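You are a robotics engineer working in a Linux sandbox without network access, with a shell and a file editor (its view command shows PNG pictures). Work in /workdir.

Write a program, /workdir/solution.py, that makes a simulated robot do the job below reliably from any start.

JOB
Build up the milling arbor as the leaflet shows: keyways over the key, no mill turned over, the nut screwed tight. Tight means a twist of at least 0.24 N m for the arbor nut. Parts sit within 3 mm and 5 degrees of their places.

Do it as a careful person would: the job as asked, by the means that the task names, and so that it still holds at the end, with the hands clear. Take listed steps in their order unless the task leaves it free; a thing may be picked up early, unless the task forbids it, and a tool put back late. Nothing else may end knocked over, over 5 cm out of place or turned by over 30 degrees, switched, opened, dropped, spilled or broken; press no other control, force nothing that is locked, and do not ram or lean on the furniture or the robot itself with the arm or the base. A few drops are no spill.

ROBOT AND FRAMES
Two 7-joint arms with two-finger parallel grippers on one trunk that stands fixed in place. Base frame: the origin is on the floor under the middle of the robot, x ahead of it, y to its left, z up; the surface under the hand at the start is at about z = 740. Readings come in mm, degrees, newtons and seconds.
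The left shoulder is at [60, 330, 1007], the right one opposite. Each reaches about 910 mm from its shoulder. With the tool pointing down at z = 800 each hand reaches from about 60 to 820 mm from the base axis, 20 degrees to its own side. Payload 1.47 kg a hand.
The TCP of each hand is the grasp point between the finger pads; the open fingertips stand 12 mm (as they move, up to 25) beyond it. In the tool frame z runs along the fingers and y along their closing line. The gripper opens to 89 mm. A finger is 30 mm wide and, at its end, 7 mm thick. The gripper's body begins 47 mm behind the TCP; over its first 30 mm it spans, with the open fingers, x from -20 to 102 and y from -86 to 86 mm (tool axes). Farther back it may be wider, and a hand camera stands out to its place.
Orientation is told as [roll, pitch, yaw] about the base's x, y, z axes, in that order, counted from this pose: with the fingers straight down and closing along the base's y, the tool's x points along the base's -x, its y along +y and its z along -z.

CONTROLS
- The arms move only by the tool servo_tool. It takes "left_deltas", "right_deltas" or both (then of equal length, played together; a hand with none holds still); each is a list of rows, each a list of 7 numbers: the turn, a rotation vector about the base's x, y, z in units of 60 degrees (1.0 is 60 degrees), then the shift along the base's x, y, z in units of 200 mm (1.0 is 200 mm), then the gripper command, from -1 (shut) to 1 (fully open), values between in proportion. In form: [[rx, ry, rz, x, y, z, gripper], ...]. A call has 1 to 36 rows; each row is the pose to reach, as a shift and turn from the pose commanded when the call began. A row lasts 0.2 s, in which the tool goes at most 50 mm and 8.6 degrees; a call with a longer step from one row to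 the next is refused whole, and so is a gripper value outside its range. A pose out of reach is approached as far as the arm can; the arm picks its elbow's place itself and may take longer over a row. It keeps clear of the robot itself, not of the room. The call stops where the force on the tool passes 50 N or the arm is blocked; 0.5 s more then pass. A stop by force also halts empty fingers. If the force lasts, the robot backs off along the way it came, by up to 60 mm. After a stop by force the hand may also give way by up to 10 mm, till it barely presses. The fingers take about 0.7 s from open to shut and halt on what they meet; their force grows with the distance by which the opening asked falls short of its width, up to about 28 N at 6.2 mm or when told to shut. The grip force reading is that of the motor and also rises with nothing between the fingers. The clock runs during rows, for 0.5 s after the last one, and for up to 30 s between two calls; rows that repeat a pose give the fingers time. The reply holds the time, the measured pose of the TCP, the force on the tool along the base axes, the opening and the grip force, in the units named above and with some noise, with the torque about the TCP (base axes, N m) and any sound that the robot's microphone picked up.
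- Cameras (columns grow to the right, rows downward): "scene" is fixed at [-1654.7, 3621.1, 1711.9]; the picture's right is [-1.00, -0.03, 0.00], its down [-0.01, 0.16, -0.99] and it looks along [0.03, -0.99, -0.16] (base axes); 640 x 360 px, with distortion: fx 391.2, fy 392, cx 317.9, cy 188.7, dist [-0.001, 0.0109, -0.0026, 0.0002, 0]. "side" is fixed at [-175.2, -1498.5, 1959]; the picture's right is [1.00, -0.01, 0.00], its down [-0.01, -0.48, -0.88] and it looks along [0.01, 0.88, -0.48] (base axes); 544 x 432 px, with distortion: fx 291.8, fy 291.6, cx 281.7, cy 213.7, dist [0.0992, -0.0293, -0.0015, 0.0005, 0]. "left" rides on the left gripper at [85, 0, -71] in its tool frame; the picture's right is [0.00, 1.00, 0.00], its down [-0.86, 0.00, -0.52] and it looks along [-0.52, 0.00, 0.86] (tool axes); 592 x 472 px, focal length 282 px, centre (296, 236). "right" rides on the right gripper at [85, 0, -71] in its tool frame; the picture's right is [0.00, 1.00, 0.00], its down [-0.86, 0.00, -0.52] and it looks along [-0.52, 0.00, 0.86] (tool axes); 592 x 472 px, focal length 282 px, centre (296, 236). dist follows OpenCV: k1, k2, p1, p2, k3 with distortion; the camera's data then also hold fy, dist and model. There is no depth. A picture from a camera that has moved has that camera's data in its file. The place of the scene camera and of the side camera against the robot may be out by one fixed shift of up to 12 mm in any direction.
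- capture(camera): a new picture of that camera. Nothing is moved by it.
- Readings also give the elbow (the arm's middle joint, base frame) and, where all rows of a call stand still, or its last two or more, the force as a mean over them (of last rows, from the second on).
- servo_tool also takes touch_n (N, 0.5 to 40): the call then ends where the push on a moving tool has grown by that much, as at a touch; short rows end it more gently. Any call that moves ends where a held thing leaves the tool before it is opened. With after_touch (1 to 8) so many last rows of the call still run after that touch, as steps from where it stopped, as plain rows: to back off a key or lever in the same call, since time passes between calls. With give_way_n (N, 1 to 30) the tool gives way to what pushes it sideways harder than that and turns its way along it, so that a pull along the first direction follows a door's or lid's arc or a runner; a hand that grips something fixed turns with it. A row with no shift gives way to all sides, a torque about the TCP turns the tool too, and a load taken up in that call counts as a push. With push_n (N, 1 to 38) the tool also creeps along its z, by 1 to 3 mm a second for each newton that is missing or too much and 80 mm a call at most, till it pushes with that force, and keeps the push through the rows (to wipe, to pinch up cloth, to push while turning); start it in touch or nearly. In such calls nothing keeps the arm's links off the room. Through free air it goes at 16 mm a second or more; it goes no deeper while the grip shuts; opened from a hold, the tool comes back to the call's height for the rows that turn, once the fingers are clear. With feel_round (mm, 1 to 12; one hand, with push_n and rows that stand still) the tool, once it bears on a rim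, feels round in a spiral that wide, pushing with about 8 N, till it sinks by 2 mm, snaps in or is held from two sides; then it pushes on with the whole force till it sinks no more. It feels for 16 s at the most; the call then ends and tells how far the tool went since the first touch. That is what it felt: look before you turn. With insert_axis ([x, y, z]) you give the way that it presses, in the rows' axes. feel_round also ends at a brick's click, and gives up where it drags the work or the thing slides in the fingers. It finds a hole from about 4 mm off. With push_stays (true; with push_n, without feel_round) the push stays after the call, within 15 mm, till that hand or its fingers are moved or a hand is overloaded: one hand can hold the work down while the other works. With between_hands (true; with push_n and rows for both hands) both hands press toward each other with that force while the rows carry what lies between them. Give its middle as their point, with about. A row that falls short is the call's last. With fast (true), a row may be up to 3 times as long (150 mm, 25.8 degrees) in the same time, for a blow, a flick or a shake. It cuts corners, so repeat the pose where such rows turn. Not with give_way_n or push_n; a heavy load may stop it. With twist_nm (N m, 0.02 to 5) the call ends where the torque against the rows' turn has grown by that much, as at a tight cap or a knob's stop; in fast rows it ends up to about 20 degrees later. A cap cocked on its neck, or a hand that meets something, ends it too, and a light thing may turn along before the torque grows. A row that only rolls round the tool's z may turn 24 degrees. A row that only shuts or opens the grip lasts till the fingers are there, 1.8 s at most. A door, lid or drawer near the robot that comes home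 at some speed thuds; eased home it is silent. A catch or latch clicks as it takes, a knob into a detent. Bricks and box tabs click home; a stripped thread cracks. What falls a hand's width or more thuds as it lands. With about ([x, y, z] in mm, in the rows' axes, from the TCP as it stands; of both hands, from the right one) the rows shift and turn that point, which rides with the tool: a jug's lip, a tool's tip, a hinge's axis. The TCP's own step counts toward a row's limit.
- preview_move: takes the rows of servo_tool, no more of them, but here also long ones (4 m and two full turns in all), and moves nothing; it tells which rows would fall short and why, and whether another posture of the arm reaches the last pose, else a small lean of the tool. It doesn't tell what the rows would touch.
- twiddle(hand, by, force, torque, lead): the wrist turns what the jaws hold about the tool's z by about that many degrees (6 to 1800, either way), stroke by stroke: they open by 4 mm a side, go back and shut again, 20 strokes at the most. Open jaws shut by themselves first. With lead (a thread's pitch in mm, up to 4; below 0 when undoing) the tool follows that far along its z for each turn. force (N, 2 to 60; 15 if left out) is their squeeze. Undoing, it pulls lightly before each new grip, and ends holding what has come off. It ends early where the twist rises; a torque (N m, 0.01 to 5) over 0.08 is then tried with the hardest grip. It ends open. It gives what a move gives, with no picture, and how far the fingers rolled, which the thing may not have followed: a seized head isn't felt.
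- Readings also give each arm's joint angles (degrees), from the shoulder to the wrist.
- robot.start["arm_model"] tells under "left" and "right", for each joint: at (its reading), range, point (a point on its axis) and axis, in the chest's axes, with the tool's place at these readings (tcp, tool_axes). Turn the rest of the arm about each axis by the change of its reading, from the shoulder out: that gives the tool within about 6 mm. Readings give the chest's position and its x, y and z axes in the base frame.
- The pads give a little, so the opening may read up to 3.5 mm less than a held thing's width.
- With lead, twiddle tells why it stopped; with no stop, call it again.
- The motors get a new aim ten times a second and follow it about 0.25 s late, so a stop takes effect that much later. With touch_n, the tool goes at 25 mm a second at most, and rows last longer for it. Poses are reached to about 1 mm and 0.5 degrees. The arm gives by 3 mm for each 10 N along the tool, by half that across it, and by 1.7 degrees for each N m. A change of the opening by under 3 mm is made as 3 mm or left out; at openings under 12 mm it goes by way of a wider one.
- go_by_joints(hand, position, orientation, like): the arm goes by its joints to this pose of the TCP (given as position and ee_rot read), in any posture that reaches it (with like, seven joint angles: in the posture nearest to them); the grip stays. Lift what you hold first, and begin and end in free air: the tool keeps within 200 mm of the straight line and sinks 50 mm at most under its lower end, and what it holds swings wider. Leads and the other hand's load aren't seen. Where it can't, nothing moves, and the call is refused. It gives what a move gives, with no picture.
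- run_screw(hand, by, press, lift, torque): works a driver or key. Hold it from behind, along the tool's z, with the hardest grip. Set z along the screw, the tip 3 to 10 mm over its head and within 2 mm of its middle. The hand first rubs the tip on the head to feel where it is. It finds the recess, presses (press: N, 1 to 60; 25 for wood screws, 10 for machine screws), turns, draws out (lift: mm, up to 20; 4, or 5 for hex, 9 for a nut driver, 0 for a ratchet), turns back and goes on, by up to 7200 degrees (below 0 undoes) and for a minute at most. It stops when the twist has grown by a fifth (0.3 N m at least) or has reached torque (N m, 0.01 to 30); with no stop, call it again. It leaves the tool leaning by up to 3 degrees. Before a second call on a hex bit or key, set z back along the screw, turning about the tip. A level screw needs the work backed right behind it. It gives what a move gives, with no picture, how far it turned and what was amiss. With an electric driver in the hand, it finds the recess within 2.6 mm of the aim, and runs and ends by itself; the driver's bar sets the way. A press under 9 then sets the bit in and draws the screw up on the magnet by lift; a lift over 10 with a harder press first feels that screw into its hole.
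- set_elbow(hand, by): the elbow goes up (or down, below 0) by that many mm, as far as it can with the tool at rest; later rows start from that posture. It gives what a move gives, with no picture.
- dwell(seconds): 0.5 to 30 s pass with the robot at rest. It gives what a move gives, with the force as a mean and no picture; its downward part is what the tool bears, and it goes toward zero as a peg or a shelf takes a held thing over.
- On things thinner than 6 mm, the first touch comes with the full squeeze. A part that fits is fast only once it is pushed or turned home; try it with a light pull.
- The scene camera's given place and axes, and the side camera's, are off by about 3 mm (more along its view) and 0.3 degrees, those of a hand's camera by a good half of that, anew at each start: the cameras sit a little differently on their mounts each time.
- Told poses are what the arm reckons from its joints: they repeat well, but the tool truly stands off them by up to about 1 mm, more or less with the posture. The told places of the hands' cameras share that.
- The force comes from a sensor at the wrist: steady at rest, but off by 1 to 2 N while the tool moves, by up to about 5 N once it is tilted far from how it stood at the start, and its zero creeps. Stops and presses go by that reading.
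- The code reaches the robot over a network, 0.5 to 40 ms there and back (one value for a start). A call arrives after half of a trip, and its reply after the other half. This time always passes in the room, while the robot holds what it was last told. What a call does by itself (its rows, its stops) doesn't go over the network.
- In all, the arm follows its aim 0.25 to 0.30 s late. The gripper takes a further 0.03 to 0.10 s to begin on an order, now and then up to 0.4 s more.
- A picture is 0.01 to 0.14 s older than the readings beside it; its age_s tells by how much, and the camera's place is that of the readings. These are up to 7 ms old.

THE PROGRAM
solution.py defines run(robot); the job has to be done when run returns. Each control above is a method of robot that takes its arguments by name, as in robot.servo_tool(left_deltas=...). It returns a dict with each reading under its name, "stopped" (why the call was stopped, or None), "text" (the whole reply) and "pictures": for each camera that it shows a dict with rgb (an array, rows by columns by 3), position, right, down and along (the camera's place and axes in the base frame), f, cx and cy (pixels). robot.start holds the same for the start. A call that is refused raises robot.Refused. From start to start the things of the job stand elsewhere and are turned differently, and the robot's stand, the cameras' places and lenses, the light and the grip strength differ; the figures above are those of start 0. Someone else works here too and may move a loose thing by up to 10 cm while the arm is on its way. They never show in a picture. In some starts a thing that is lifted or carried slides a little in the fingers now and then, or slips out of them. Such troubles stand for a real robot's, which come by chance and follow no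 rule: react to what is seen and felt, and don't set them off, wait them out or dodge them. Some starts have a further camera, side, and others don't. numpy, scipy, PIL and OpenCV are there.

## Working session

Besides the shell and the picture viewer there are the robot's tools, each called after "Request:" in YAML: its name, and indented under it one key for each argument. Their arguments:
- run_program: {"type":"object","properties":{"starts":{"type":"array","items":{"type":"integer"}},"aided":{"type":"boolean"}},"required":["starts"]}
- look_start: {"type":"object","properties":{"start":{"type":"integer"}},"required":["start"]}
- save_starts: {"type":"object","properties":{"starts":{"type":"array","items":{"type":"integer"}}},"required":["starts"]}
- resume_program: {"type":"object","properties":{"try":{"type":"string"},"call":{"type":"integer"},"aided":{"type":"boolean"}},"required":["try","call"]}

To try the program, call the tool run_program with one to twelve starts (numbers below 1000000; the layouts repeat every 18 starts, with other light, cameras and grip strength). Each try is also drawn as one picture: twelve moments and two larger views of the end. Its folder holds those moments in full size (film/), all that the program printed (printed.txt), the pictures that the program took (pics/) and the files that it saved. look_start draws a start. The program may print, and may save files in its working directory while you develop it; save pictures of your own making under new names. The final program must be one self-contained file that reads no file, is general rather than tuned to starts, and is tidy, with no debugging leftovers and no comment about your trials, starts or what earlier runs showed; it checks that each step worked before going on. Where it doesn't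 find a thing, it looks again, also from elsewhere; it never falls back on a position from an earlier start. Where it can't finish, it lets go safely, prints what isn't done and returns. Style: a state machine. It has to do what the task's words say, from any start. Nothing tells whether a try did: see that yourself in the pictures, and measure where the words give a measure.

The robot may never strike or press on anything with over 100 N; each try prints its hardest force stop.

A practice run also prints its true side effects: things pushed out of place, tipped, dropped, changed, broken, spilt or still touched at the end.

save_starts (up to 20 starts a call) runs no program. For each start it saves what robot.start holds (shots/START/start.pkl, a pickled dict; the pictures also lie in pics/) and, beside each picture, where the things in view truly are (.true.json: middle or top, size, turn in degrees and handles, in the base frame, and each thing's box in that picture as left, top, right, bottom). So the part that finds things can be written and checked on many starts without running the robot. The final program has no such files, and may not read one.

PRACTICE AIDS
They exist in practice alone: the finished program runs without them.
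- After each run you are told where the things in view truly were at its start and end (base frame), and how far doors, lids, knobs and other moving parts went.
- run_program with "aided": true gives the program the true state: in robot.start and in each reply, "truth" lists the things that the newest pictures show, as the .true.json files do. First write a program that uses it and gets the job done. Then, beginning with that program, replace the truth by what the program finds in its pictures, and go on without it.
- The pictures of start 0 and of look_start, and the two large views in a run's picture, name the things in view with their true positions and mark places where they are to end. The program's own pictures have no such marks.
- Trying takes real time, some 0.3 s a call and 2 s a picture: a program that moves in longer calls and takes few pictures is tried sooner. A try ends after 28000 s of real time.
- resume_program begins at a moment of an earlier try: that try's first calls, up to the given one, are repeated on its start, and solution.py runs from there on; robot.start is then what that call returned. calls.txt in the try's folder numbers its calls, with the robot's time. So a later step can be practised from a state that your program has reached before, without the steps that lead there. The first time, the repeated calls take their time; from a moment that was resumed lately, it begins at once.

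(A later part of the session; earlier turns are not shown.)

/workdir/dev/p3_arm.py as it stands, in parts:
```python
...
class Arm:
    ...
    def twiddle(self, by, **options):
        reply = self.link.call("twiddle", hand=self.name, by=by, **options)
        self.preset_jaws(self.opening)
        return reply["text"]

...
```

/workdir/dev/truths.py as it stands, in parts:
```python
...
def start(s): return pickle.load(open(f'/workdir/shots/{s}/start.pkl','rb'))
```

```bash
cd /workdir/runs && for r in 011_start30 011_start31; do echo == $r; grep -h "MISHAP\|gauge_tip\|square_up\|key_dark\|keyway_on\|cpu\|twidd\|heard\|REFUSED" $r/log.txt | sed 's/q \[[^]]*\]//' | cut -c1-230; grep -h gap_on $r/log.txt | awk '{printf "%s ", $6}'; echo; done; grep -h "find_face carry" 011_start30/log.txt | cut -c19-170
```

```text
== 011_start30
= gauge_tip gauge [640.09 100.35] [-0.48 -0.7   1.89] 0.63447535
= square_up gauge Arbor(xy=array([641.99, 100.66]), key=180.26386192742316)
= key_darkness gauge 0.64
= key_darkness gauge -0.00
128 223.2 servo l  [570.5, -19.7, 962.8] [0.0, 0.3, 179.7] F [-0.1, -0.3, 0.1] w 0.0  ['heard: thud', 'stopped in row 6 (left hand): the held thing left the tool; the commanded pose is now the measured one']
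MISHAP carry slab mill the left hand lost its load [570.5 -19.7 962.8] bottom 937.1
MISHAP carry long collar the left hand lost its load [694.2 195.3 804.6] bottom 777.8
= keyway_on_arbor align short collar 179.51 TRUE ([640.0, 100.0, 891.0], 'kw', -180.0, 'tilt', 0)
= keyway_on_arbor align short collar 179.51 TRUE ([640.0, 100.0, 891.0], 'kw', -180.0, 'tilt', 0)
MISHAP carry running bush the left hand lost its load [541.9 -68.9 804.4] bottom 778.8
= keyway_on_arbor align running bush 181.01 TRUE ([640.0, 100.0, 907.0], 'kw', -178.0, 'tilt', 0)
= keyway_on_arbor align running bush 181.26 TRUE ([640.0, 100.0, 907.0], 'kw', -178.0, 'tilt', 0)
= keyway_on_arbor align long collar 179.51 TRUE ([640.0, 100.0, 926.0], 'kw', -180.0, 'tilt', 0)
= keyway_on_arbor align long collar 180.01 TRUE ([640.0, 100.0, 926.0], 'kw', -180.0, 'tilt', 0)
432 784.1 twidd l {'by': 540, 'force': 15, 'torque': 0.4, 'lead': 1.5} [640.3, 101.3, 965.9] [0.7, 0.1, 158.1] F [0.1, -0.2, -0.4] w 47.6  ['fingers rolled: 540.0', 'strokes: 5']
434 847.8 twidd l {'by': 900, 'force': 15, 'torque': 0.4, 'lead': 1.5} [639.8, 100.7, 961.4] [0.2, -1.0, 158.1] F [-0.2, -0.4, 0.0] w 47.6  ['fingers rolled: 900.0', 'strokes: 7']
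436 899.3 twidd l {'by': 1200, 'force': 15, 'torque': 0.4, 'lead': 1.5} [640.2, 100.1, 958.8] [0.1, 0.2, 76.6] F [0.1, -0.4, -0.1] w 47.6  ['fingers rolled: 610.0', 'strokes: 6', 'stopped: the twist at the wrist rose to the torque
cpu 28.965402529
0.5 2.75 2.0 1.25 -3.25 1.25 0.5 1.25 0.5 0.5 0.5 -0.25 
== 011_start31
= gauge_tip gauge [589.53 150.17] [ 1.55  0.68 -2.84] 0.7572588
= square_up gauge Arbor(xy=array([589.27, 149.62]), key=180.32290312272315)
= key_darkness gauge 0.74
= key_darkness gauge -0.04
= keyway_on_arbor align short collar 180.82 TRUE ([590.0, 150.0, 891.0], 'kw', -179.0, 'tilt', 0)
= keyway_on_arbor align short collar 180.82 TRUE ([590.0, 150.0, 891.0], 'kw', -179.0, 'tilt', 0)
= keyway_on_arbor align running bush 179.07 TRUE ([590.0, 150.0, 907.0], 'kw', -180.0, 'tilt', 0)
= keyway_on_arbor align running bush 179.57 TRUE ([590.0, 150.0, 907.0], 'kw', -180.0, 'tilt', 0)
= keyway_on_arbor align running bush 181.07 TRUE ([590.0, 150.0, 907.0], 'kw', -178.0, 'tilt', 0)
= keyway_on_arbor align running bush 181.57 TRUE ([590.0, 150.0, 907.0], 'kw', -178.0, 'tilt', 0)
= keyway_on_arbor align long collar 179.82 TRUE ([590.0, 150.0, 926.0], 'kw', -180.0, 'tilt', 0)
= keyway_on_arbor align long collar 179.57 TRUE ([590.0, 150.0, 926.0], 'kw', -180.0, 'tilt', 0)
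355 662.5 twidd l {'by': 540, 'force': 15, 'torque': 0.4, 'lead': 1.5} [589.5, 150.5, 965.4] [0.3, 0.2, 161.2] F [-1.1, -0.6, -0.8] w 47.5  ['fingers rolled: 540.0', 'strokes: 5']
357 726.5 twidd l {'by': 900, 'force': 15, 'torque': 0.4, 'lead': 1.5} [589.2, 150.5, 961.1] [0.0, 0.2, 160.9] F [-0.9, -1.0, -0.6] w 47.5  ['fingers rolled: 900.0', 'strokes: 7']
359 777.2 twidd l {'by': 1200, 'force': 15, 'torque': 0.4, 'lead': 1.5} [589.6, 150.6, 958.1] [0.1, 0.6, 64.0] F [-1.0, -0.9, -0.1] w 46.8  ['fingers rolled: 625.0', 'strokes: 6', 'stopped: it turns too hard, or the strokes slip, 
cpu 18.923741834
-1.0 -0.25 -0.25 0.5 -1.0 -0.25 -0.25 0.5 -0.25 0.5 0.5 -0.25 -0.25 
long collar [640.64 100.85] sc 0.967 kw -178.6 pl 0.83 lead 0.35 off [0.44 0.12] TRUE ([640.0, 101.0, 962.0], 'kw', 179.0, 'tilt', 0)
side mill [639.68 100.7 ] sc 0.991 kw -179.1 pl 0.88 lead 0.49 off [0.22 0.07] TRUE ([639.0, 101.0, 959.0], 'kw', -180.0, 'tilt', 0)
short collar [640.16 100.3 ] sc 0.986 kw -179.9 pl 0.85 lead 0.57 off [0.2  0.29] TRUE ([640.0, 100.0, 959.0], 'kw', -178.0, 'tilt', 0)
slab mill [640.28 101.01] sc 0.987 kw -178.5 pl 0.78 lead 0.76 off [ 0.08 -0.21] TRUE ([640.0, 101.0, 965.0], 'kw', -180.0, 'tilt', 1)
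short collar [640.56 100.49] sc 0.992 kw -175.9 pl 0.72 lead 0.27 off [0.37 0.86] TRUE ([640.0, 100.0, 959.0], 'kw', -180.0, 'tilt', 1)
side mill [640.03 100.15] sc 0.985 kw -179.0 pl 0.87 lead 0.57 off [ 0.03 -0.07] TRUE ([640.0, 100.0, 960.0], 'kw', -180.0, 'tilt', 0)
long collar [639.14  99.68] sc 0.973 kw 177.7 pl 0.82 lead 0.36 off [-0.74 -0.45] TRUE ([639.0, 100.0, 963.0], 'kw', 176.0, 'tilt', 0)
angle mill [641.3   99.47] sc 0.981 kw 179.5 pl 0.79 lead 0.49 off [ 0.44 -0.5 ] TRUE ([641.0, 100.0, 961.0], 'kw', -180.0, 'tilt', 0)
short collar [640.53 100.71] sc 0.981 kw -174.6 pl 0.72 lead 0.27 off [0.09 0.72] TRUE ([640.0, 100.0, 959.0], 'kw', -179.0, 'tilt', 0)
running bush [640.77 100.54] sc 0.992 kw -177.7 pl 1.05 lead 0.70 off [0.63 0.4 ] TRUE ([640.0, 100.0, 966.0], 'kw', -178.0, 'tilt', 0)
long collar [639.59 100.  ] sc 0.969 kw -177.2 pl 0.80 lead 0.31 off [ 0.11 -0.1 ] TRUE ([639.0, 100.0, 963.0], 'kw', -179.0, 'tilt', 0)
arbor nut [639.8 100. ] sc 1.013 kw 0.0 pl 0.72 lead inf off [-0.53  0.24] TRUE ([640.0, 100.0, 961.0], 'kw', 148.0, 'tilt', 0)
```

Request:
run_program:
  starts: [32,33,34,35,36,37,38,39,40,41,42,43]
  aided: true

```text
start 32: the program ran to its end; ended at 990 s after 459 calls; force stops 0; side effects: none; picture: runs/012_start32/film.png
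truly, at the start (base frame, mm): long collar middle [713.0, 281.0, 748.0], turned 139.0 degrees; side mill middle [556.0, -431.0, 745.0], turned -22.0 degrees; short collar middle [730.0, 131.0, 744.0], turned -30.0 degrees; slab mill middle [717.0, -412.0, 750.0], turned -163.0 degrees; short collar middle [671.0, 19.0, 744.0], turned -101.0 degrees; side mill middle [376.0, -250.0, 745.0], turned 108.0 degrees; long collar middle [688.0, -44.0, 748.0], turned 172.0 degrees; angle mill middle [596.0, -221.0, 745.0], turned -99.0 degrees; short collar middle [588.0, 65.0, 744.0], turned 36.0 degrees; running bush middle [500.0, -181.0, 751.0], turned -36.0 degrees; long collar middle [378.0, 244.0, 748.0], turned 39.0 degrees; arbor nut middle [468.0, -31.0, 747.0], turned -152.0 degrees
truly, at the end (base frame, mm): side mill middle [590.0, -50.0, 855.0], turned -91.0 degrees; short collar middle [590.0, -50.0, 891.0], turned -92.0 degrees; slab mill middle [590.0, -50.0, 831.0], turned -90.0 degrees; side mill middle [590.0, -50.0, 807.0], turned -92.0 degrees; long collar middle [590.0, -50.0, 926.0], turned -94.0 degrees; angle mill middle [590.0, -50.0, 881.0], turned -92.0 degrees; running bush middle [590.0, -50.0, 907.0], turned -91.0 degrees; arbor nut middle [590.0, -50.0, 941.0], turned -120.0 degrees
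angle mill: it does not go down the arbor
angle mill: it is not where it was seen
The arbor is built up and its nut is tight.

start 33: the program ran to its end; ended at 832 s after 384 calls; force stops 0; side effects: none; picture: runs/012_start33/film.png
truly, at the start (base frame, mm): long collar middle [357.0, 216.0, 748.0], turned -130.0 degrees; side mill middle [437.0, 176.0, 745.0], turned 3.0 degrees; short collar middle [465.0, 43.0, 744.0], turned 1.0 degrees; slab mill middle [668.0, 37.0, 750.0], turned 88.0 degrees; short collar middle [585.0, 367.0, 744.0], turned -93.0 degrees; side mill middle [702.0, -45.0, 745.0], turned -28.0 degrees; long collar middle [587.0, 118.0, 748.0], turned -157.0 degrees; angle mill middle [418.0, -86.0, 745.0], turned -29.0 degrees; short collar middle [587.0, -147.0, 744.0], turned 71.0 degrees; running bush middle [639.0, -351.0, 751.0], turned -26.0 degrees; long collar middle [641.0, 148.0, 748.0], turned 103.0 degrees; arbor nut middle [728.0, 64.0, 747.0], turned -49.0 degrees
truly, at the end (base frame, mm): long collar middle [590.0, 0.0, 926.0], turned -91.0 degrees; side mill middle [590.0, 0.0, 807.0], turned -90.0 degrees; slab mill middle [590.0, 0.0, 831.0], turned -90.0 degrees; side mill middle [590.0, 0.0, 855.0], turned -90.0 degrees; angle mill middle [590.0, 0.0, 881.0], turned -90.0 degrees; running bush middle [590.0, 0.0, 907.0], turned -89.0 degrees; arbor nut middle [590.0, 0.0, 941.0], turned 67.0 degrees
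long collar: it is not where it was seen
The arbor is built up and its nut is tight.

start 34: the program ran to its end; ended at 880 s after 415 calls; force stops 0; side effects: none; picture: runs/012_start34/film.png
truly, at the start (base frame, mm): long collar middle [669.0, 93.0, 748.0], turned -130.0 degrees; side mill middle [459.0, 74.0, 745.0], turned 93.0 degrees; short collar middle [752.0, 245.0, 744.0], turned -46.0 degrees; slab mill middle [569.0, 23.0, 750.0], turned 88.0 degrees; short collar middle [615.0, 419.0, 744.0], turned -96.0 degrees; side mill middle [653.0, -132.0, 745.0], turned 7.0 degrees; long collar middle [675.0, 176.0, 748.0], turned -85.0 degrees; angle mill middle [749.0, 131.0, 745.0], turned -60.0 degrees; short collar middle [457.0, 251.0, 744.0], turned 47.0 degrees; running bush middle [684.0, -240.0, 751.0], turned 31.0 degrees; long collar middle [638.0, 305.0, 748.0], turned -149.0 degrees; arbor nut middle [460.0, 376.0, 747.0], turned 23.0 degrees
truly, at the end (base frame, mm): long collar middle [590.0, 150.0, 926.0], turned -91.0 degrees; side mill middle [590.0, 150.0, 807.0], turned -92.0 degrees; short collar middle [590.0, 150.0, 891.0], turned -91.0 degrees; slab mill middle [590.0, 150.0, 831.0], turned -90.0 degrees; side mill middle [590.0, 150.0, 855.0], turned -91.0 degrees; angle mill middle [590.0, 150.0, 881.0], turned -90.0 degrees; running bush middle [590.0, 150.0, 907.0], turned -90.0 degrees; arbor nut middle [590.0, 150.0, 941.0], turned 116.0 degrees; cover nut middle [570.0, -530.0, 747.0], turned 90.0 degrees; wear plate middle [560.0, -660.0, 759.0], turned -90.0 degrees; cover nut middle [640.0, -530.0, 747.0], turned 90.0 degrees; plate rest middle [560.0, -660.0, 748.0], turned -90.0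 degrees
angle mill: the fingers did not get it
The arbor is built up and its nut is tight.

start 35: the program ran to its end; ended at 867 s after 402 calls; force stops 0; side effects: none; picture: runs/012_start35/film.png
truly, at the start (base frame, mm): long collar middle [537.0, 103.0, 748.0], turned 119.0 degrees; side mill middle [644.0, 37.0, 745.0], turned -159.0 degrees; short collar middle [790.0, -47.0, 744.0], turned 155.0 degrees; slab mill middle [520.0, -126.0, 750.0], turned 125.0 degrees; short collar middle [704.0, -38.0, 744.0], turned -31.0 degrees; side mill middle [761.0, -262.0, 745.0], turned -134.0 degrees; long collar middle [596.0, 301.0, 748.0], turned -117.0 degrees; angle mill middle [499.0, -357.0, 745.0], turned 92.0 degrees; short collar middle [516.0, -14.0, 744.0], turned 18.0 degrees; running bush middle [593.0, -227.0, 751.0], turned -3.0 degrees; long collar middle [666.0, 111.0, 748.0], turned -150.0 degrees; arbor nut middle [485.0, 121.0, 747.0], turned 89.0 degrees
truly, at the end (base frame, mm): side mill middle [640.0, -100.0, 807.0], turned -91.0 degrees; slab mill middle [640.0, -100.0, 831.0], turned -91.0 degrees; side mill middle [640.0, -100.0, 855.0], turned -91.0 degrees; long collar middle [640.0, -100.0, 926.0], turned -91.0 degrees; angle mill middle [640.0, -100.0, 881.0], turned -91.0 degrees; running bush middle [640.0, -100.0, 907.0], turned -89.0 degrees; arbor nut middle [640.0, -100.0, 941.0], turned -146.0 degrees
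The arbor is built up and its nut is tight.

start 36: the program ran to its end; ended at 985 s after 479 calls; force stops 0; side effects: none; picture: runs/012_start36/film.png
truly, at the start (base frame, mm): long collar middle [701.0, 177.0, 748.0], turned 25.0 degrees; side mill middle [718.0, -254.0, 745.0], turned -160.0 degrees; short collar middle [436.0, 153.0, 744.0], turned 65.0 degrees; slab mill middle [446.0, -62.0, 750.0], turned 153.0 degrees; short collar middle [498.0, 34.0, 744.0], turned -45.0 degrees; side mill middle [731.0, -168.0, 745.0], turned 152.0 degrees; long collar middle [507.0, 94.0, 748.0], turned -115.0 degrees; angle mill middle [652.0, -143.0, 745.0], turned -175.0 degrees; short collar middle [723.0, 7.0, 744.0], turned -46.0 degrees; running bush middle [645.0, -421.0, 751.0], turned -14.0 degrees; long collar middle [771.0, 322.0, 748.0], turned -4.0 degrees; arbor nut middle [602.0, 192.0, 747.0], turned -124.0 degrees
truly, at the end (base frame, mm): side mill middle [590.0, 0.0, 807.0], turned -90.0 degrees; slab mill middle [590.0, 0.0, 831.0], turned -90.0 degrees; side mill middle [590.0, 0.0, 855.0], turned -90.0 degrees; angle mill middle [590.0, 0.0, 881.0], turned -90.0 degrees; running bush middle [590.0, 0.0, 907.0], turned -90.0 degrees; long collar middle [590.0, 0.0, 926.0], turned -88.0 degrees; arbor nut middle [590.0, 0.0, 941.0], turned -54.0 degrees
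long collar: it does not go down the arbor
long collar: it is not where it was seen
long collar: the right hand lost its load
long collar: the left hand lost its load
long collar: the left hand did not get to [590.   0. 987.]
The arbor is built up and its nut is tight.

start 37: the program ran to its end; ended at 976 s after 481 calls; force stops 0; side effects: none; picture: runs/012_start37/film.png
truly, at the start (base frame, mm): long collar middle [416.0, 366.0, 748.0], turned -177.0 degrees; side mill middle [661.0, 299.0, 745.0], turned 5.0 degrees; short collar middle [673.0, 151.0, 744.0], turned 144.0 degrees; slab mill middle [554.0, -4.0, 750.0], turned 71.0 degrees; short collar middle [745.0, 490.0, 744.0], turned -146.0 degrees; side mill middle [723.0, 64.0, 745.0], turned -137.0 degrees; long collar middle [734.0, 369.0, 748.0], turned 96.0 degrees; angle mill middle [462.0, 209.0, 745.0], turned 37.0 degrees; short collar middle [555.0, 270.0, 744.0], turned 25.0 degrees; running bush middle [647.0, 48.0, 751.0], turned 76.0 degrees; long collar middle [642.0, 446.0, 748.0], turned 102.0 degrees; arbor nut middle [470.0, 485.0, 747.0], turned -131.0 degrees
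truly, at the end (base frame, mm): side mill middle [590.0, 150.0, 807.0], turned -90.0 degrees; short collar middle [590.0, 150.0, 891.0], turned -88.0 degrees; slab mill middle [590.0, 150.0, 831.0], turned -90.0 degrees; side mill middle [590.0, 150.0, 855.0], turned -90.0 degrees; long collar middle [590.0, 150.0, 926.0], turned -89.0 degrees; angle mill middle [590.0, 150.0, 881.0], turned -92.0 degrees; running bush middle [590.0, 150.0, 907.0], turned -89.0 degrees; arbor nut middle [590.0, 150.0, 941.0], turned -83.0 degrees; cover nut middle [570.0, -530.0, 747.0], turned 90.0 degrees; wear plate middle [560.0, -660.0, 759.0], turned -90.0 degrees; cover nut middle [640.0, -530.0, 747.0], turned 90.0 degrees; plate rest middle [560.0, -660.0, 748.0], turned -90.0 degrees
short collar: it does not go down the arbor
short collar: the left hand lost its load
angle mill: the left hand lost its load
The arbor is built up and its nut is tight.

start 38: the program ran to its end; ended at 859 s after 395 calls; force stops 0; side effects: none; picture: runs/012_start38/film.png
truly, at the start (base frame, mm): long collar middle [707.0, 312.0, 748.0], turned 37.0 degrees; side mill middle [714.0, -60.0, 745.0], turned 100.0 degrees; short collar middle [482.0, 69.0, 744.0], turned -128.0 degrees; slab mill middle [449.0, -3.0, 750.0], turned 52.0 degrees; short collar middle [386.0, 48.0, 744.0], turned 143.0 degrees; side mill middle [694.0, -401.0, 745.0], turned -85.0 degrees; long collar middle [714.0, 126.0, 748.0], turned 0.0 degrees; angle mill middle [516.0, -120.0, 745.0], turned -150.0 degrees; short collar middle [780.0, 256.0, 744.0], turned -17.0 degrees; running bush middle [545.0, -411.0, 751.0], turned -23.0 degrees; long collar middle [489.0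, 352.0, 748.0], turned 96.0 degrees; arbor nut middle [622.0, 186.0, 747.0], turned -147.0 degrees
truly, at the end (base frame, mm): side mill middle [590.0, 0.0, 855.0], turned -90.0 degrees; slab mill middle [590.0, 0.0, 831.0], turned -90.0 degrees; side mill middle [590.0, 0.0, 807.0], turned -88.0 degrees; angle mill middle [590.0, 0.0, 881.0], turned -91.0 degrees; short collar middle [590.0, 0.0, 891.0], turned -90.0 degrees; running bush middle [590.0, 0.0, 907.0], turned -90.0 degrees; long collar middle [590.0, 0.0, 926.0], turned -91.0 degrees; arbor nut middle [590.0, 0.0, 941.0], turned -79.0 degrees
long collar: it is not where it was seen
The arbor is built up and its nut is tight.

start 39: the program ran to its end; ended at 811 s after 365 calls; force stops 0; side effects: none; picture: runs/012_start39/film.png
truly, at the start (base frame, mm): long collar middle [455.0, -117.0, 748.0], turned 117.0 degrees; side mill middle [768.0, -408.0, 745.0], turned 84.0 degrees; short collar middle [738.0, 166.0, 744.0], turned -20.0 degrees; slab mill middle [591.0, -330.0, 750.0], turned 48.0 degrees; short collar middle [544.0, 223.0, 744.0], turned -20.0 degrees; side mill middle [431.0, -366.0, 745.0], turned 50.0 degrees; long collar middle [544.0, 292.0, 748.0], turned 110.0 degrees; angle mill middle [487.0, -238.0, 745.0], turned 92.0 degrees; short collar middle [708.0, -60.0, 744.0], turned 151.0 degrees; running bush middle [611.0, -227.0, 751.0], turned 160.0 degrees; long collar middle [452.0, 91.0, 748.0], turned -94.0 degrees; arbor nut middle [671.0, 303.0, 747.0], turned -65.0 degrees
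truly, at the end (base frame, mm): side mill middle [590.0, -50.0, 855.0], turned -90.0 degrees; slab mill middle [590.0, -50.0, 831.0], turned -89.0 degrees; side mill middle [590.0, -50.0, 807.0], turned -91.0 degrees; long collar middle [590.0, -50.0, 926.0], turned -89.0 degrees; angle mill middle [590.0, -50.0, 881.0], turned -91.0 degrees; running bush middle [590.0, -50.0, 907.0], turned -90.0 degrees; arbor nut middle [590.0, -50.0, 941.0], turned 12.0 degrees
The arbor is built up and its nut is tight.

start 40: the program ran to its end; ended at 940 s after 389 calls; force stops 0; side effects: none; picture: runs/012_start40/film.png
truly, at the start (base frame, mm): side mill middle [507.0, -374.0, 745.0], turned -138.0 degrees; short collar middle [634.0, -97.0, 744.0], turned 133.0 degrees; slab mill middle [676.0, -277.0, 750.0], turned 165.0 degrees; short collar middle [745.0, -158.0, 744.0], turned -116.0 degrees; side mill middle [577.0, -543.0, 745.0], turned -42.0 degrees; long collar middle [620.0, 165.0, 748.0], turned 99.0 degrees; angle mill middle [758.0, -469.0, 745.0], turned 168.0 degrees; short collar middle [511.0, 113.0, 744.0], turned 174.0 degrees; running bush middle [689.0, -347.0, 751.0], turned 55.0 degrees; long collar middle [455.0, 77.0, 748.0], turned -24.0 degrees; arbor nut middle [662.0, 44.0, 747.0], turned 27.0 degrees
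truly, at the end (base frame, mm): side mill middle [590.0, -250.0, 807.0], turned -91.0 degrees; slab mill middle [590.0, -250.0, 831.0], turned -91.0 degrees; side mill middle [590.0, -250.0, 855.0], turned -93.0 degrees; long collar middle [590.0, -250.0, 926.0], turned -100.0 degrees; angle mill middle [590.0, -250.0, 881.0], turned -93.0 degrees; running bush middle [590.0, -250.0, 907.0], turned -96.0 degrees; arbor nut middle [590.0, -250.0, 941.0], turned 127.0 degrees
The arbor is built up and its nut is tight.

start 41: the program ran to its end; ended at 439 s after 312 calls; force stops 0; side effects: none; picture: runs/012_start41/film.png
truly, at the start (base frame, mm): long collar middle [494.0, 417.0, 748.0], turned 16.0 degrees; side mill middle [519.0, 14.0, 745.0], turned 9.0 degrees; short collar middle [520.0, 135.0, 744.0], turned 82.0 degrees; slab mill middle [494.0, -213.0, 750.0], turned 81.0 degrees; short collar middle [757.0, 94.0, 744.0], turned -113.0 degrees; side mill middle [734.0, -82.0, 745.0], turned -151.0 degrees; long collar middle [703.0, 237.0, 748.0], turned -35.0 degrees; angle mill middle [489.0, -102.0, 745.0], turned -136.0 degrees; short collar middle [731.0, 163.0, 744.0], turned -49.0 degrees; running bush middle [656.0, -202.0, 751.0], turned 102.0 degrees; long collar middle [509.0, 206.0, 748.0], turned -29.0 degrees; arbor nut middle [707.0, 308.0, 747.0], turned -2.0 degrees
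truly, at the end (base frame, mm): side mill middle [519.0, 14.0, 745.0], turned 9.0 degrees; slab mill middle [494.0, -213.0, 750.0], turned 81.0 degrees; side mill middle [734.0, -82.0, 745.0], turned -151.0 degrees; angle mill middle [489.0, -102.0, 745.0], turned -136.0 degrees; running bush middle [656.0, -202.0, 751.0], turned 102.0 degrees
long collar: the left hand did not get to [619. -76. 987.]
long collar: the left hand did not get to [620. -76. 987.]
long collar: the left hand did not get to [620. -76. 987.]
long collar: the left hand did not get to [620. -75. 987.]
long collar: the left hand did not get to [620. -75. 987.]
long collar: the left hand did not get to [620. -75. 987.]
long collar: the left hand did not get to [619. -76. 987.]
long collar: the left hand did not get to [620. -76. 987.]
long collar: the left hand did not get to [619. -76. 987.]
long collar: the left hand did not get to [620. -76. 987.]
Not done: long collar, side mill, short collar, slab mill, short collar, side mill, long collar, angle mill, short collar, running bush, long collar, arbor nut

start 42: the program ran to its end; ended at 809 s after 380 calls; force stops 0; side effects: none; picture: runs/012_start42/film.png
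truly, at the start (base frame, mm): long collar middle [687.0, 107.0, 748.0], turned 86.0 degrees; side mill middle [680.0, -123.0, 745.0], turned 87.0 degrees; short collar middle [701.0, 258.0, 744.0], turned -55.0 degrees; slab mill middle [570.0, -133.0, 750.0], turned 100.0 degrees; short collar middle [657.0, 315.0, 744.0], turned -100.0 degrees; side mill middle [604.0, -1.0, 745.0], turned -5.0 degrees; long collar middle [594.0, 425.0, 748.0], turned 89.0 degrees; angle mill middle [566.0, 253.0, 745.0], turned 115.0 degrees; short collar middle [492.0, 491.0, 744.0], turned -123.0 degrees; running bush middle [379.0, -94.0, 751.0], turned 133.0 degrees; long collar middle [429.0, 274.0, 748.0], turned 139.0 degrees; arbor nut middle [437.0, 547.0, 747.0], turned 155.0 degrees
truly, at the end (base frame, mm): long collar middle [590.0, 150.0, 926.0], turned -91.0 degrees; side mill middle [590.0, 150.0, 855.0], turned -90.0 degrees; slab mill middle [590.0, 150.0, 831.0], turned -90.0 degrees; side mill middle [590.0, 150.0, 807.0], turned -91.0 degrees; angle mill middle [590.0, 150.0, 881.0], turned -91.0 degrees; running bush middle [590.0, 150.0, 907.0], turned -90.0 degrees; arbor nut middle [590.0, 150.0, 941.0], turned -109.0 degrees; cover nut middle [570.0, -530.0, 747.0], turned 90.0 degrees; wear plate middle [560.0, -660.0, 759.0], turned -90.0 degrees; cover nut middle [640.0, -530.0, 747.0], turned 90.0 degrees; plate rest middle [560.0, -660.0, 748.0], turned -90.0 degrees
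angle mill: the left hand lost its load
The arbor is built up and its nut is tight.

start 43: the program ran to its end; ended at 847 s after 390 calls; force stops 0; side effects: none; picture: runs/012_start43/film.png
truly, at the start (base frame, mm): long collar middle [719.0, 228.0, 748.0], turned -154.0 degrees; side mill middle [769.0, 55.0, 745.0], turned 87.0 degrees; short collar middle [788.0, 439.0, 744.0], turned -121.0 degrees; slab mill middle [619.0, -218.0, 750.0], turned 153.0 degrees; short collar middle [567.0, 288.0, 744.0], turned 4.0 degrees; side mill middle [603.0, -23.0, 745.0], turned 108.0 degrees; long collar middle [601.0, 341.0, 748.0], turned 169.0 degrees; angle mill middle [500.0, -76.0, 745.0], turned 86.0 degrees; short collar middle [637.0, 259.0, 744.0], turned -1.0 degrees; running bush middle [759.0, -91.0, 751.0], turned 145.0 degrees; long collar middle [695.0, 298.0, 748.0], turned -138.0 degrees; arbor nut middle [679.0, 431.0, 747.0], turned -154.0 degrees
truly, at the end (base frame, mm): side mill middle [640.0, 100.0, 855.0], turned -91.0 degrees; slab mill middle [640.0, 100.0, 831.0], turned -90.0 degrees; side mill middle [640.0, 100.0, 807.0], turned -90.0 degrees; long collar middle [640.0, 100.0, 926.0], turned -89.0 degrees; angle mill middle [640.0, 100.0, 881.0], turned -89.0 degrees; running bush middle [640.0, 100.0, 907.0], turned -90.0 degrees; arbor nut middle [640.0, 100.0, 941.0], turned -69.0 degrees; cover nut middle [620.0, -580.0, 747.0], turned 90.0 degrees
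The arbor is built up and its nut is tight.
```

```bash
cd /workdir/runs && c() { sed 's/; the commanded pose[^]]*//; s/stopped in row//' | cut -c1-${1:-230}; }; echo == 40; grep -h -A14 "STATE start_nut" 012_start40/log.txt | c 300; grep -h "keyway_on" 012_start40/log.txt | c; echo == 41;  grep -m1 -B4 "MISHAP" 012_start41/log.txt | c; echo == 32; grep -m1 -B26 "MISHAP" 012_start32/log.txt | c 200
```

```text
== 40
STATE start_nut 11 arbor nut ('bottom 954.7', array([-0.59, -0.  , 11.8 ]), '175.7')
366 650.3 servo r  [591.1, -249.1, 977.0] [-0.2, 0.0, -171.4] F [-0.2, 0.5, -0.8] w 31.7 q [9, 12, -1, 99, 0, 67, 0] 
367 652.8 servo r {'touch_n': 4} [590.4, -249.5, 967.6] [-0.2, 0.0, -171.4] F [-0.7, 0.7, 0.4] w 31.7 q [9, 12, -1, 101, 0, 66, 0] [' 10 (right hand): TOUCH']
STATE screw 11 arbor nut ('bottom 941.8', array([-0.59, -0.  , 11.8 ]), '175.7')
368 692.2 twidd r {'by': 540, 'force': 15, 'torque': 0.4, 'lead': 1.5} [590.1, -249.6, 965.5] [-0.5, 0.3, -171.4] F [-0.6, 0.5, -0.1] w 47.5 q [6, 12, 2, 101, 0, 65, 0] ['fingers rolled: 540.0', 'strokes: 5']
369 693.3 servo r  [590.2, -249.5, 965.4] [0.0, 0.1, -171.4] F [-0.4, 0.2, -0.3] w 47.5 q [6, 12, 1, 101, 0, 65, 0] 
370 755.3 twidd r {'by': 900, 'force': 15, 'torque': 0.4, 'lead': 1.5} [589.6, -249.9, 962.5] [-0.7, -0.1, -172.0] F [-0.4, 0.7, -0.3] w 47.9 q [4, 12, 3, 101, 0, 65, 0] ['fingers rolled: 900.0', 'strokes: 7']
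371 756.4 servo r  [590.1, -249.6, 962.8] [-0.3, -0.2, -171.3] F [-0.5, 0.3, -0.4] w 47.9 q [5, 13, 3, 101, 0, 65, 0] 
372 817.4 twidd r {'by': 1200, 'force': 15, 'torque': 0.4, 'lead': 1.5} [590.0, -248.9, 960.2] [0.0, -0.1, 92.9] F [-0.2, 0.3, 0.0] w 47.9 q [12, 13, -4, 101, 1, 65, 94] ['fingers rolled: 696.0', 'strokes: 7']
373 821.0 servo r  [590.4, -249.4, 960.7] [0.1, -0.1, -171.4] F [-0.4, 0.3, -0.1] w 47.9 q [5, 13, 4, 101, -1, 65, 0] 
374 822.1 servo r  [590.4, -249.4, 960.7] [0.1, -0.1, -171.4] F [-0.5, 0.2, -0.1] w 44.6 q [5, 13, 4, 101, -1, 65, 0] 
375 823.3 servo r  [590.5, -249.4, 986.8] [0.1, -0.1, -171.4] F [-0.2, 0.2, 0.1] w 44.6 q [5, 12, 4, 98, -1, 69, 0] 
STATE check 11 arbor nut 
376 828.2 servo r  [553.7, -232.1, 986.5] [-0.1, 0.1, -26.2] F [-0.3, 0.3, -0.3] w 88.9 q [-2, 6, 14, 106, -1, 67, -141] 
377 capture right 70
= keyway_on_arbor align short collar 182.13 TRUE ([590.0, -250.0, 891.0], 'kw', -178.0, 'tilt', 0)
= keyway_on_arbor align short collar 181.63 TRUE ([590.0, -250.0, 891.0], 'kw', -178.0, 'tilt', 0)
= keyway_on_arbor align running bush 183.88 TRUE ([590.0, -250.0, 907.0], 'kw', -176.0, 'tilt', 0)
= keyway_on_arbor align running bush 183.38 TRUE ([590.0, -250.0, 907.0], 'kw', -176.0, 'tilt', 0)
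= keyway_on_arbor align long collar 181.88 TRUE ([590.0, -250.0, 926.0], 'kw', -178.0, 'tilt', 0)
= keyway_on_arbor align long collar 181.88 TRUE ([590.0, -250.0, 926.0], 'kw', -178.0, 'tilt', 0)
== 41
27 capture left 10
28 41.7 servo l  [619.2, -75.7, 962.0] [0.0, 0.2, -90.0] F [-0.3, 0.3, 0.2] w 88.8 q [44, 61, -34, 26, 29, 95, 119] 
29 capture left 11
30 42.5 servo l  [619.1, -74.5, 971.0] [0.2, 0.0, -90.2] F [-0.4, 0.5, -0.3] w 88.8 q [42, 62, -32, 21, 29, 98, 120] 
MISHAP gauge long collar the left hand did not get to [619. -76. 987.] [619.1 -74.5 971. ] 
== 32
236 capture right 50
= find_face carry angle mill [590.72 -50.6 ] sc 1.002 kw 153.6 pl 0.63 lead 0.03 off [0.57 0.09] TRUE ([591.0, -50.0, 960.0], 'kw', -179.0, 'tilt', 0)
STATE find_tip 7 angle mill ('bottom 954.0', array([-0.99,  0.  , 11.99]), '-22.8')
237 422.5 servo r  [591.0, -50.8, 974.4] [0.0, -0.1, -156.6] F [0.3, -0.6, -1.0] w 48.0 q [20, 25, 9, 81, -4, 73, 6] 
238 424.7 servo r {'touch_n': 4} [591.1, -50.5, 958.1] [0.0, -0.2, -156.6] F [0.5, -0.6, -1.0] w 48.0 q [20, 26, 9, 83, -4, 70, 7] 
STATE thread 7 angle mill ('bottom 935.1', array([-0.99,  0.  , 11.99]), '-22.8')
239 426.3 servo r {'touch_n': 11} [591.3, -50.4, 955.2] [0.0, 0.0, -156.6] F [0.3, -0.6, -0.5] w 48.0 q [20, 26, 9, 84, -4, 70, 7] [' 6 (right hand): TOUCH']
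240 427.5 servo r  [591.0, -50.5, 954.3] [0.0, -0.1, -156.6] F [0.3, -0.6, -1.1] w 48.0 q [20, 26, 9, 84, -4, 70, 7] 
241 429.2 servo r {'touch_n': 11} [590.9, -50.5, 949.7] [0.0, -0.1, -156.6] F [0.5, -0.7, -0.1] w 48.0 q [20, 26, 9, 84, -4, 69, 7] [' 6 (right hand): TOUCH']
242 430.4 servo r  [590.9, -50.5, 949.7] [0.0, -0.1, -156.6] F [0.5, -0.6, 0.0] w 48.0 q [20, 26, 9, 84, -4, 69, 7] 
243 431.8 servo r {'touch_n': 11} [590.9, -50.5, 949.7] [0.0, -0.1, -156.6] F [0.5, -0.7, 0.2] w 48.0 q [20, 26, 9, 84, -4, 69, 7] [' 4 (right hand): TOUCH']
244 433.0 servo r  [590.9, -50.5, 949.7] [-0.1, -0.2, -156.6] F [-2.3, -0.9, 0.7] w 48.0 q [20, 26, 9, 84, -4, 69, 7] 
245 434.4 servo r {'touch_n': 11} [590.9, -50.5, 949.7] [0.0, -0.1, -156.6] F [0.2, -0.6, 0.0] w 48.0 q [20, 26, 9, 84, -4, 69, 7] [' 4 (right hand): TOUCH']
246 435.6 servo r  [590.9, -50.4, 949.7] [-0.1, -0.2, -156.6] F [-2.2, -0.9, 0.7] w 48.0 q [20, 26, 9, 84, -4, 69, 7] 
247 437.0 servo r {'touch_n': 11} [590.9, -50.4, 949.7] [0.0, -0.2, -156.6] F [-2.1, -1.0, 0.8] w 48.0 q [20, 26, 9, 84, -4, 69, 7] [' 4 (right hand): TOUCH']
248 438.2 servo r  [590.9, -50.5, 949.7] [-0.1, 0.0, -156.6] F [1.4, 1.7, -0.6] w 48.0 q [20, 26, 9, 84, -4, 69, 7] 
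249 439.6 servo r {'touch_n': 11} [590.8, -50.5, 949.7] [-0.2, 0.2, -156.6] F [0.3, 0.0, 0.1] w 48.0 q [20, 26, 9, 85, -4, 68, 7] [' 5 (right hand): TOUCH']
250 440.8 servo r  [590.8, -50.6, 949.8] [-0.2, 0.3, -156.5] F [1.7, 1.7, -0.3] w 48.0 q [20, 26, 9, 85, -4, 68, 6] 
251 442.2 servo r {'touch_n': 11} [590.8, -50.6, 949.7] [-0.2, 0.2, -156.6] F [0.7, 0.3, 0.1] w 48.0 q [20, 26, 9, 85, -4, 68, 7] [' 5 (right hand): TOUCH']
252 443.4 servo r  [590.8, -50.6, 949.8] [-0.2, 0.3, -156.5] F [1.8, 1.7, -0.3] w 48.0 q [20, 26, 9, 85, -4, 68, 6] 
253 444.8 servo r {'touch_n': 11} [590.8, -50.5, 949.7] [-0.2, 0.1, -156.6] F [0.4, 0.2, 0.4] w 48.0 q [20, 26, 9, 85, -4, 68, 7] [' 4 (right hand): TOUCH']
254 445.9 servo r  [590.9, -50.6, 949.7] [-0.3, 0.2, -156.5] F [-0.8, 1.5, 0.2] w 48.0 q [20, 26, 9, 85, -4, 68, 6] 
255 447.3 servo r {'touch_n': 11} [590.8, -50.5, 949.7] [-0.2, 0.2, -156.6] F [0.2, 0.4, 0.0] w 48.0 q [20, 26, 9, 85, -4, 68, 7] [' 4 (right hand): TOUCH']
256 448.5 servo r  [590.9, -50.6, 949.7] [-0.3, 0.2, -156.5] F [-0.9, 1.6, 0.1] w 48.0 q [20, 26, 9, 85, -4, 68, 6] 
257 449.9 servo r {'touch_n': 11} [590.9, -50.5, 949.7] [-0.2, 0.0, -156.6] F [-2.2, 0.2, 0.6] w 48.0 q [20, 26, 9, 84, -4, 69, 6] [' 4 (right hand): TOUCH']
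258 451.1 servo r  [590.8, -50.6, 949.7] [-0.2, 0.3, -156.6] F [0.7, 2.2, -0.3] w 48.0 q [20, 26, 9, 85, -4, 68, 6] 
MISHAP thread angle mill it does not go down the arbor [590.8 -50.6 949.7] bottom 926.7
```

```bash
cd /workdir/runs && for r in 011* 012*; do echo $r $(grep -h -A2 "STATE start_nut" $r/log.txt | tail -1 | grep -o "\[[^]]*\]" | head -1) $(grep -h "STATE screw" $r/log.txt | cut -d"'" -f2) $(grep -h twidd $r/log.txt | sed "s/.*fingers rolled: //; s/', 'strokes://; s/stopped: the twist.*/ROSE/; s/stopped: it turns too hard, or the strokes slip, at about//; s/[]',]//g" | tr '\n' '|'); done
```

```text
011_start30 [640.5, 100.2, 968.6] bottom 942.4 540.0 5|900.0 7|610.0 6 ROSE|
011_start31 [589.9, 150.3, 967.1] bottom 941.7 540.0 5|900.0 7|625.0 6 0.36 N m|
012_start32 [590.2, -50.1, 968.2] bottom 942.3 540.0 5|900.0 7|732.0 9 ROSE|
012_start33 [590.7, 0.0, 967.4] bottom 941.9 540.0 5|900.0 7|620.0 6 ROSE|
012_start34 [589.8, 150.1, 967.6] bottom 942.4 540.0 5|900.0 7|599.0 6 0.37 N m|
012_start35 [639.6, -99.6, 967.8] bottom 942.5 540.0 5|900.0 7|625.0 6 0.36 N m|
012_start36 [590.3, 0.4, 967.6] bottom 942.0 540.0 5|900.0 7|610.0 6 ROSE|
012_start37 [591.1, 149.4, 969.0] bottom 943.3 540.0 4|900.0 6|655.0 6 0.38 N m|
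012_start38 [590.0, -0.3, 967.0] bottom 942.1 540.0 5|900.0 7|609.0 6 ROSE|
012_start39 [590.3, -49.6, 967.3] bottom 942.2 540.0 5|900.0 7|609.0 6 ROSE|
012_start40 [590.4, -249.5, 967.6] bottom 941.8 bottom 933.8 540.0 5|900.0 7|696.0 7|540.0 7|215.0 5 ROSE|
012_start41
012_start42 [589.8, 150.1, 967.2] bottom 942.0 540.0 4|900.0 6|642.0 6 ROSE|
012_start43 [640.5, 99.8, 967.7] bottom 942.1 540.0 5|900.0 7|609.0 6 0.39 N m|
```

```bash
cd /workdir/runs && ls 010_start2; tail -45 010_start2/solution.py; cut -c1-250 010_start2/printed.txt | head -70; grep -n "STATE screw" -A6 012_start40/log.txt | tail -8 | cut -c1-260
```

```text
calls.txt
film
film.png
pics
printed.txt
solution.py
import numpy as np
def run(robot):
    def truth():
        T=robot.capture(camera='left')['truth']
        return [(t['name'][:5],t['centre'][2],t['yaw']) for t in sorted(T,key=lambda t:t['centre'][2]) if t['centre'][2]>870 and t['name']!='leaflet']
    def tw(**k):
        r=robot.twiddle(hand='left',force=15,lead=1.5,**k); print(k,[l for l in r['text'].split('\n') if l.startswith(('fingers','stro','stop'))],r['left_position'],r['left_ee_rot']); print(truth())
    print(truth())
    tw(by=1000,torque=0.32)
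    r=robot.servo_tool(left_deltas=[[0,0,0,0,0,0,-1]]*4); print(r['left_wrist_torque'],r['left_ee_rot'])
    for d in (-1,)*7+(1,)*14:
        r=robot.servo_tool(left_deltas=[[0,0,d*1.0/60,0,0,0,-1]]*3); print(d,r['left_wrist_torque'][2],r['left_ee_rot'][2],end=' | ')
    print(truth())
[('angle', 881.0, -90.0), ('short', 891.0, -91.0), ('runni', 907.0, -90.0), ('long ', 926.0, -90.0), ('arbor', 943.0, -178.0)]
{'by': 1000, 'torque': 0.32} ['fingers rolled: 609.0', 'strokes: 6', 'stopped: the twist at the wrist rose to the torque asked for'] [590.3, -0.1, 958.9] [0.2, -0.4, 116.8]
[('angle', 881.0, -91.0), ('short', 891.0, -91.0), ('runni', 907.0, -90.0), ('long ', 926.0, -90.0), ('arbor', 941.0, -73.0)]
[0.24, -0.13, -0.08] [0.2, -0.4, 116.7]
-1 0.13 116.3 | -1 0.17 115.3 | -1 0.14 114.2 | -1 0.19 113.4 | -1 0.14 112.4 | -1 0.17 111.3 | -1 0.19 110.5 | 1 -0.08 110.9 | 1 -0.13 111.8 | 1 -0.11 112.7 | 1 -0.23 113.6 | 1 -0.06 114.6 | 1 -0.14 115.8 | 1 -0.08 116.8 | 1 -0.13 117.6 | 1 -0.12 11
--
570:STATE screw 11 arbor nut ('bottom 933.8', array([ 0.  ,  0.  , 13.35]), '353.2')
571-381 892.8 twidd r {'by': 540, 'force': 15, 'torque': 0.4, 'lead': 1.5} [588.7, -249.7, 958.0] [0.0, 0.5, -170.7] F [-0.3, 0.4, -0.3] w 47.5 q [4, 12, 4, 103, 0, 64, 0] ['fingers rolled: 540.0', 'strokes: 7']
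572-382 893.9 servo r  [590.3, -249.8, 958.2] [-0.2, 0.0, -171.2] F [-0.4, 0.1, -0.2] w 47.5 q [4, 13, 4, 102, 0, 64, 0] 
573-383 929.3 twidd r {'by': 900, 'force': 15, 'torque': 0.4, 'lead': 1.5} [590.4, -249.4, 958.0] [-0.2, 0.3, -145.5] F [-0.1, 0.0, -0.1] w 47.5 q [2, 13, 6, 102, -1, 64, -25] ['fingers rolled: 215.0', 'strokes: 5', 'stopped: the twist at the wrist rose to the
574-384 930.5 servo r  [590.3, -249.4, 958.0] [-0.2, 0.3, -145.5] F [-0.2, 0.2, -0.2] w 47.5 q [2, 13, 6, 102, -1, 64, -25] 
575-385 931.6 servo r  [589.5, -249.5, 986.9] [-0.2, 0.3, -145.5] F [-0.2, -0.1, -0.4] w 47.5 q [2, 11, 6, 99, -1, 68, -25] 
576-STATE check 11 arbor nut 
```

```bash
cd /workdir && tail -3 runs/010_start2/printed.txt | cut -c200-700; sed -n 368,374p runs/012_start40/calls.txt | cut -c1-150; cat > solution.py <<'E'
import numpy as np
def run(robot):
    H='right'
    def truth():
        T=robot.capture(camera=H)['truth']
        return [(t['name'][:5],t['yaw']) for t in sorted(T,key=lambda t:t['centre'][2]) if t['centre'][2]>870 and t['name']!='leaflet']
    t=[robot.start['time_s']]
    def tw(force=15,**k):
        r=robot.twiddle(hand=H,force=force,lead=1.5,**k); print(force,k,'%.0fs'%(r['time_s']-t[0]),r['stopped'],[l for l in r['text'].split('\n') if l.startswith(('fingers','stro','stop'))],r[H+'_position'],r[H+'_ee_rot']); t[0]=r['time_s']; print('   ',truth()); return r
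    print(truth())
    r=tw(by=450,torque=0.05); print([k for k in r if not k.startswith(('left','right'))])
    tw(by=720,torque=0.05)
    tw(by=360,torque=0.2)
    tw(by=360,torque=0.26)
    tw(by=360,torque=0.32)
    tw(by=360,torque=0.36)
    tw(by=360,torque=0.4)
E
```

```text
 115.8 | 1 -0.08 116.8 | 1 -0.13 117.6 | 1 -0.12 118.7 | 1 -0.12 119.5 | 1 -0.12 120.7 | 1 -0.11 121.6 | 1 -0.14 122.8 | 1 -0.09 123.7 | [('angle', 881.0, -87.0), ('short', 891.0, -87.0), ('runni', 907.0, -85.0), ('long ', 926.0, -85.0), ('arbor', 941.0, -66.0)]
368 692.2 s twiddle
369 693.3 s servo_tool
370 755.3 s twiddle
371 756.4 s servo_tool
372 817.4 s twiddle
373 821.0 s servo_tool
374 822.1 s servo_tool
```

Request:
resume_program:
  try: "012_start40"
  call: 371
  aided: true

```text
start 40: the program ran to its end; ended at 931 s after 15 calls; force stops 0; side effects: none; picture: runs/013_start40/film.png
truly, at the start (base frame, mm): side mill middle [507.0, -374.0, 745.0], turned -138.0 degrees; short collar middle [634.0, -97.0, 744.0], turned 133.0 degrees; slab mill middle [676.0, -277.0, 750.0], turned 165.0 degrees; short collar middle [745.0, -158.0, 744.0], turned -116.0 degrees; side mill middle [577.0, -543.0, 745.0], turned -42.0 degrees; long collar middle [620.0, 165.0, 748.0], turned 99.0 degrees; angle mill middle [758.0, -469.0, 745.0], turned 168.0 degrees; short collar middle [511.0, 113.0, 744.0], turned 174.0 degrees; running bush middle [689.0, -347.0, 751.0], turned 55.0 degrees; long collar middle [455.0, 77.0, 748.0], turned -24.0 degrees; arbor nut middle [662.0, 44.0, 747.0], turned 27.0 degrees
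truly, at the end (base frame, mm): side mill middle [590.0, -250.0, 807.0], turned -91.0 degrees; short collar middle [590.0, -250.0, 816.0], turned -91.0 degrees; slab mill middle [590.0, -250.0, 831.0], turned -91.0 degrees; short collar middle [590.0, -250.0, 891.0], turned -95.0 degrees; side mill middle [590.0, -250.0, 855.0], turned -94.0 degrees; long collar middle [590.0, -250.0, 926.0], turned -99.0 degrees; angle mill middle [590.0, -250.0, 881.0], turned -94.0 degrees; short collar middle [590.0, -250.0, 845.0], turned -91.0 degrees; running bush middle [590.0, -250.0, 907.0], turned -95.0 degrees; long collar middle [590.0, -250.0, 794.0], turned -91.0 degrees; arbor nut middle [590.0, -250.0, 941.0], turned 132.0 degrees; leaflet middle [890.0, -179.0, 873.0], turned -93.0 degrees
[('angle', -89.0), ('short', -88.0), ('runni', -86.0), ('long ', -88.0), ('arbor', 36.0)]
15 {'by': 450, 'torque': 0.05} 42s None ['fingers rolled: 450.0', 'strokes: 5'] [589.5, -249.2, 961.1] [-0.5, -0.1, 98.9]
    [('angle', -89.0), ('short', -88.0), ('runni', -86.0), ('long ', -88.0), ('arbor', -54.0)]
['stopped', 'text', 'time_s', 'chest position', 'chest axes', 'fingers rolled', 'strokes', 'truth', 'pictures']
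15 {'by': 720, 'torque': 0.05} 33s the twist at the wrist rose to the torque asked for ['fingers rolled: 97.0', 'strokes: 4', 'stopped: the twist at the wrist rose to the torque asked for'] [589.8, -249.6, 960.9] [-0.2, 0.7, -132.1]
    [('angle', -89.0), ('short', -88.0), ('runni', -86.0), ('long ', -88.0), ('arbor', -165.0)]
15 {'by': 360, 'torque': 0.2} 14s the twist at the wrist rose to the torque asked for ['fingers rolled: 27.0', 'strokes: 2', 'stopped: the twist at the wrist rose to the torque asked for'] [589.7, -249.3, 961.3] [0.3, 0.9, -107.2]
    [('angle', -90.0), ('short', -89.0), ('runni', -87.0), ('long ', -89.0), ('arbor', 161.0)]
15 {'by': 360, 'torque': 0.26} 12s the twist at the wrist rose to the torque asked for ['fingers rolled: 1.0', 'strokes: 2', 'stopped: the twist at the wrist rose to the torque asked for'] [589.6, -249.7, 961.2] [0.2, 0.9, -115.1]
    [('angle', -90.0), ('short', -89.0), ('runni', -88.0), ('long ', -90.0), ('arbor', 154.0)]
15 {'by': 360, 'torque': 0.32} 13s the twist at the wrist rose to the torque asked for ['fingers rolled: 1.0', 'strokes: 2', 'stopped: the twist at the wrist rose to the torque asked for'] [589.7, -249.5, 961.2] [0.1, 0.9, -131.6]
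    [('angle', -91.0), ('short', -90.0), ('runni', -89.0), ('long ', -91.0), ('arbor', 142.0)]
15 {'by': 360, 'torque': 0.36} 28s the twist at the wrist rose to the torque asked for ['fingers rolled: 202.0', 'strokes: 4', 'stopped: the twist at the wrist rose to the torque asked for'] [589.9, -249.6, 960.6] [-0.3, 0.8, 177.6]
    [('angle', -93.0), ('short', -93.0), ('runni', -92.0), ('long ', -95.0), ('arbor', 137.0)]
15 {'by': 360, 'torque': 0.4} 33s None ['fingers rolled: 360.0', 'strokes: 4'] [589.9, -249.9, 958.1] [-0.2, 0.7, 178.7]
    [('angle', -94.0), ('short', -95.0), ('runni', -95.0), ('long ', -99.0), ('arbor', 132.0)]
```

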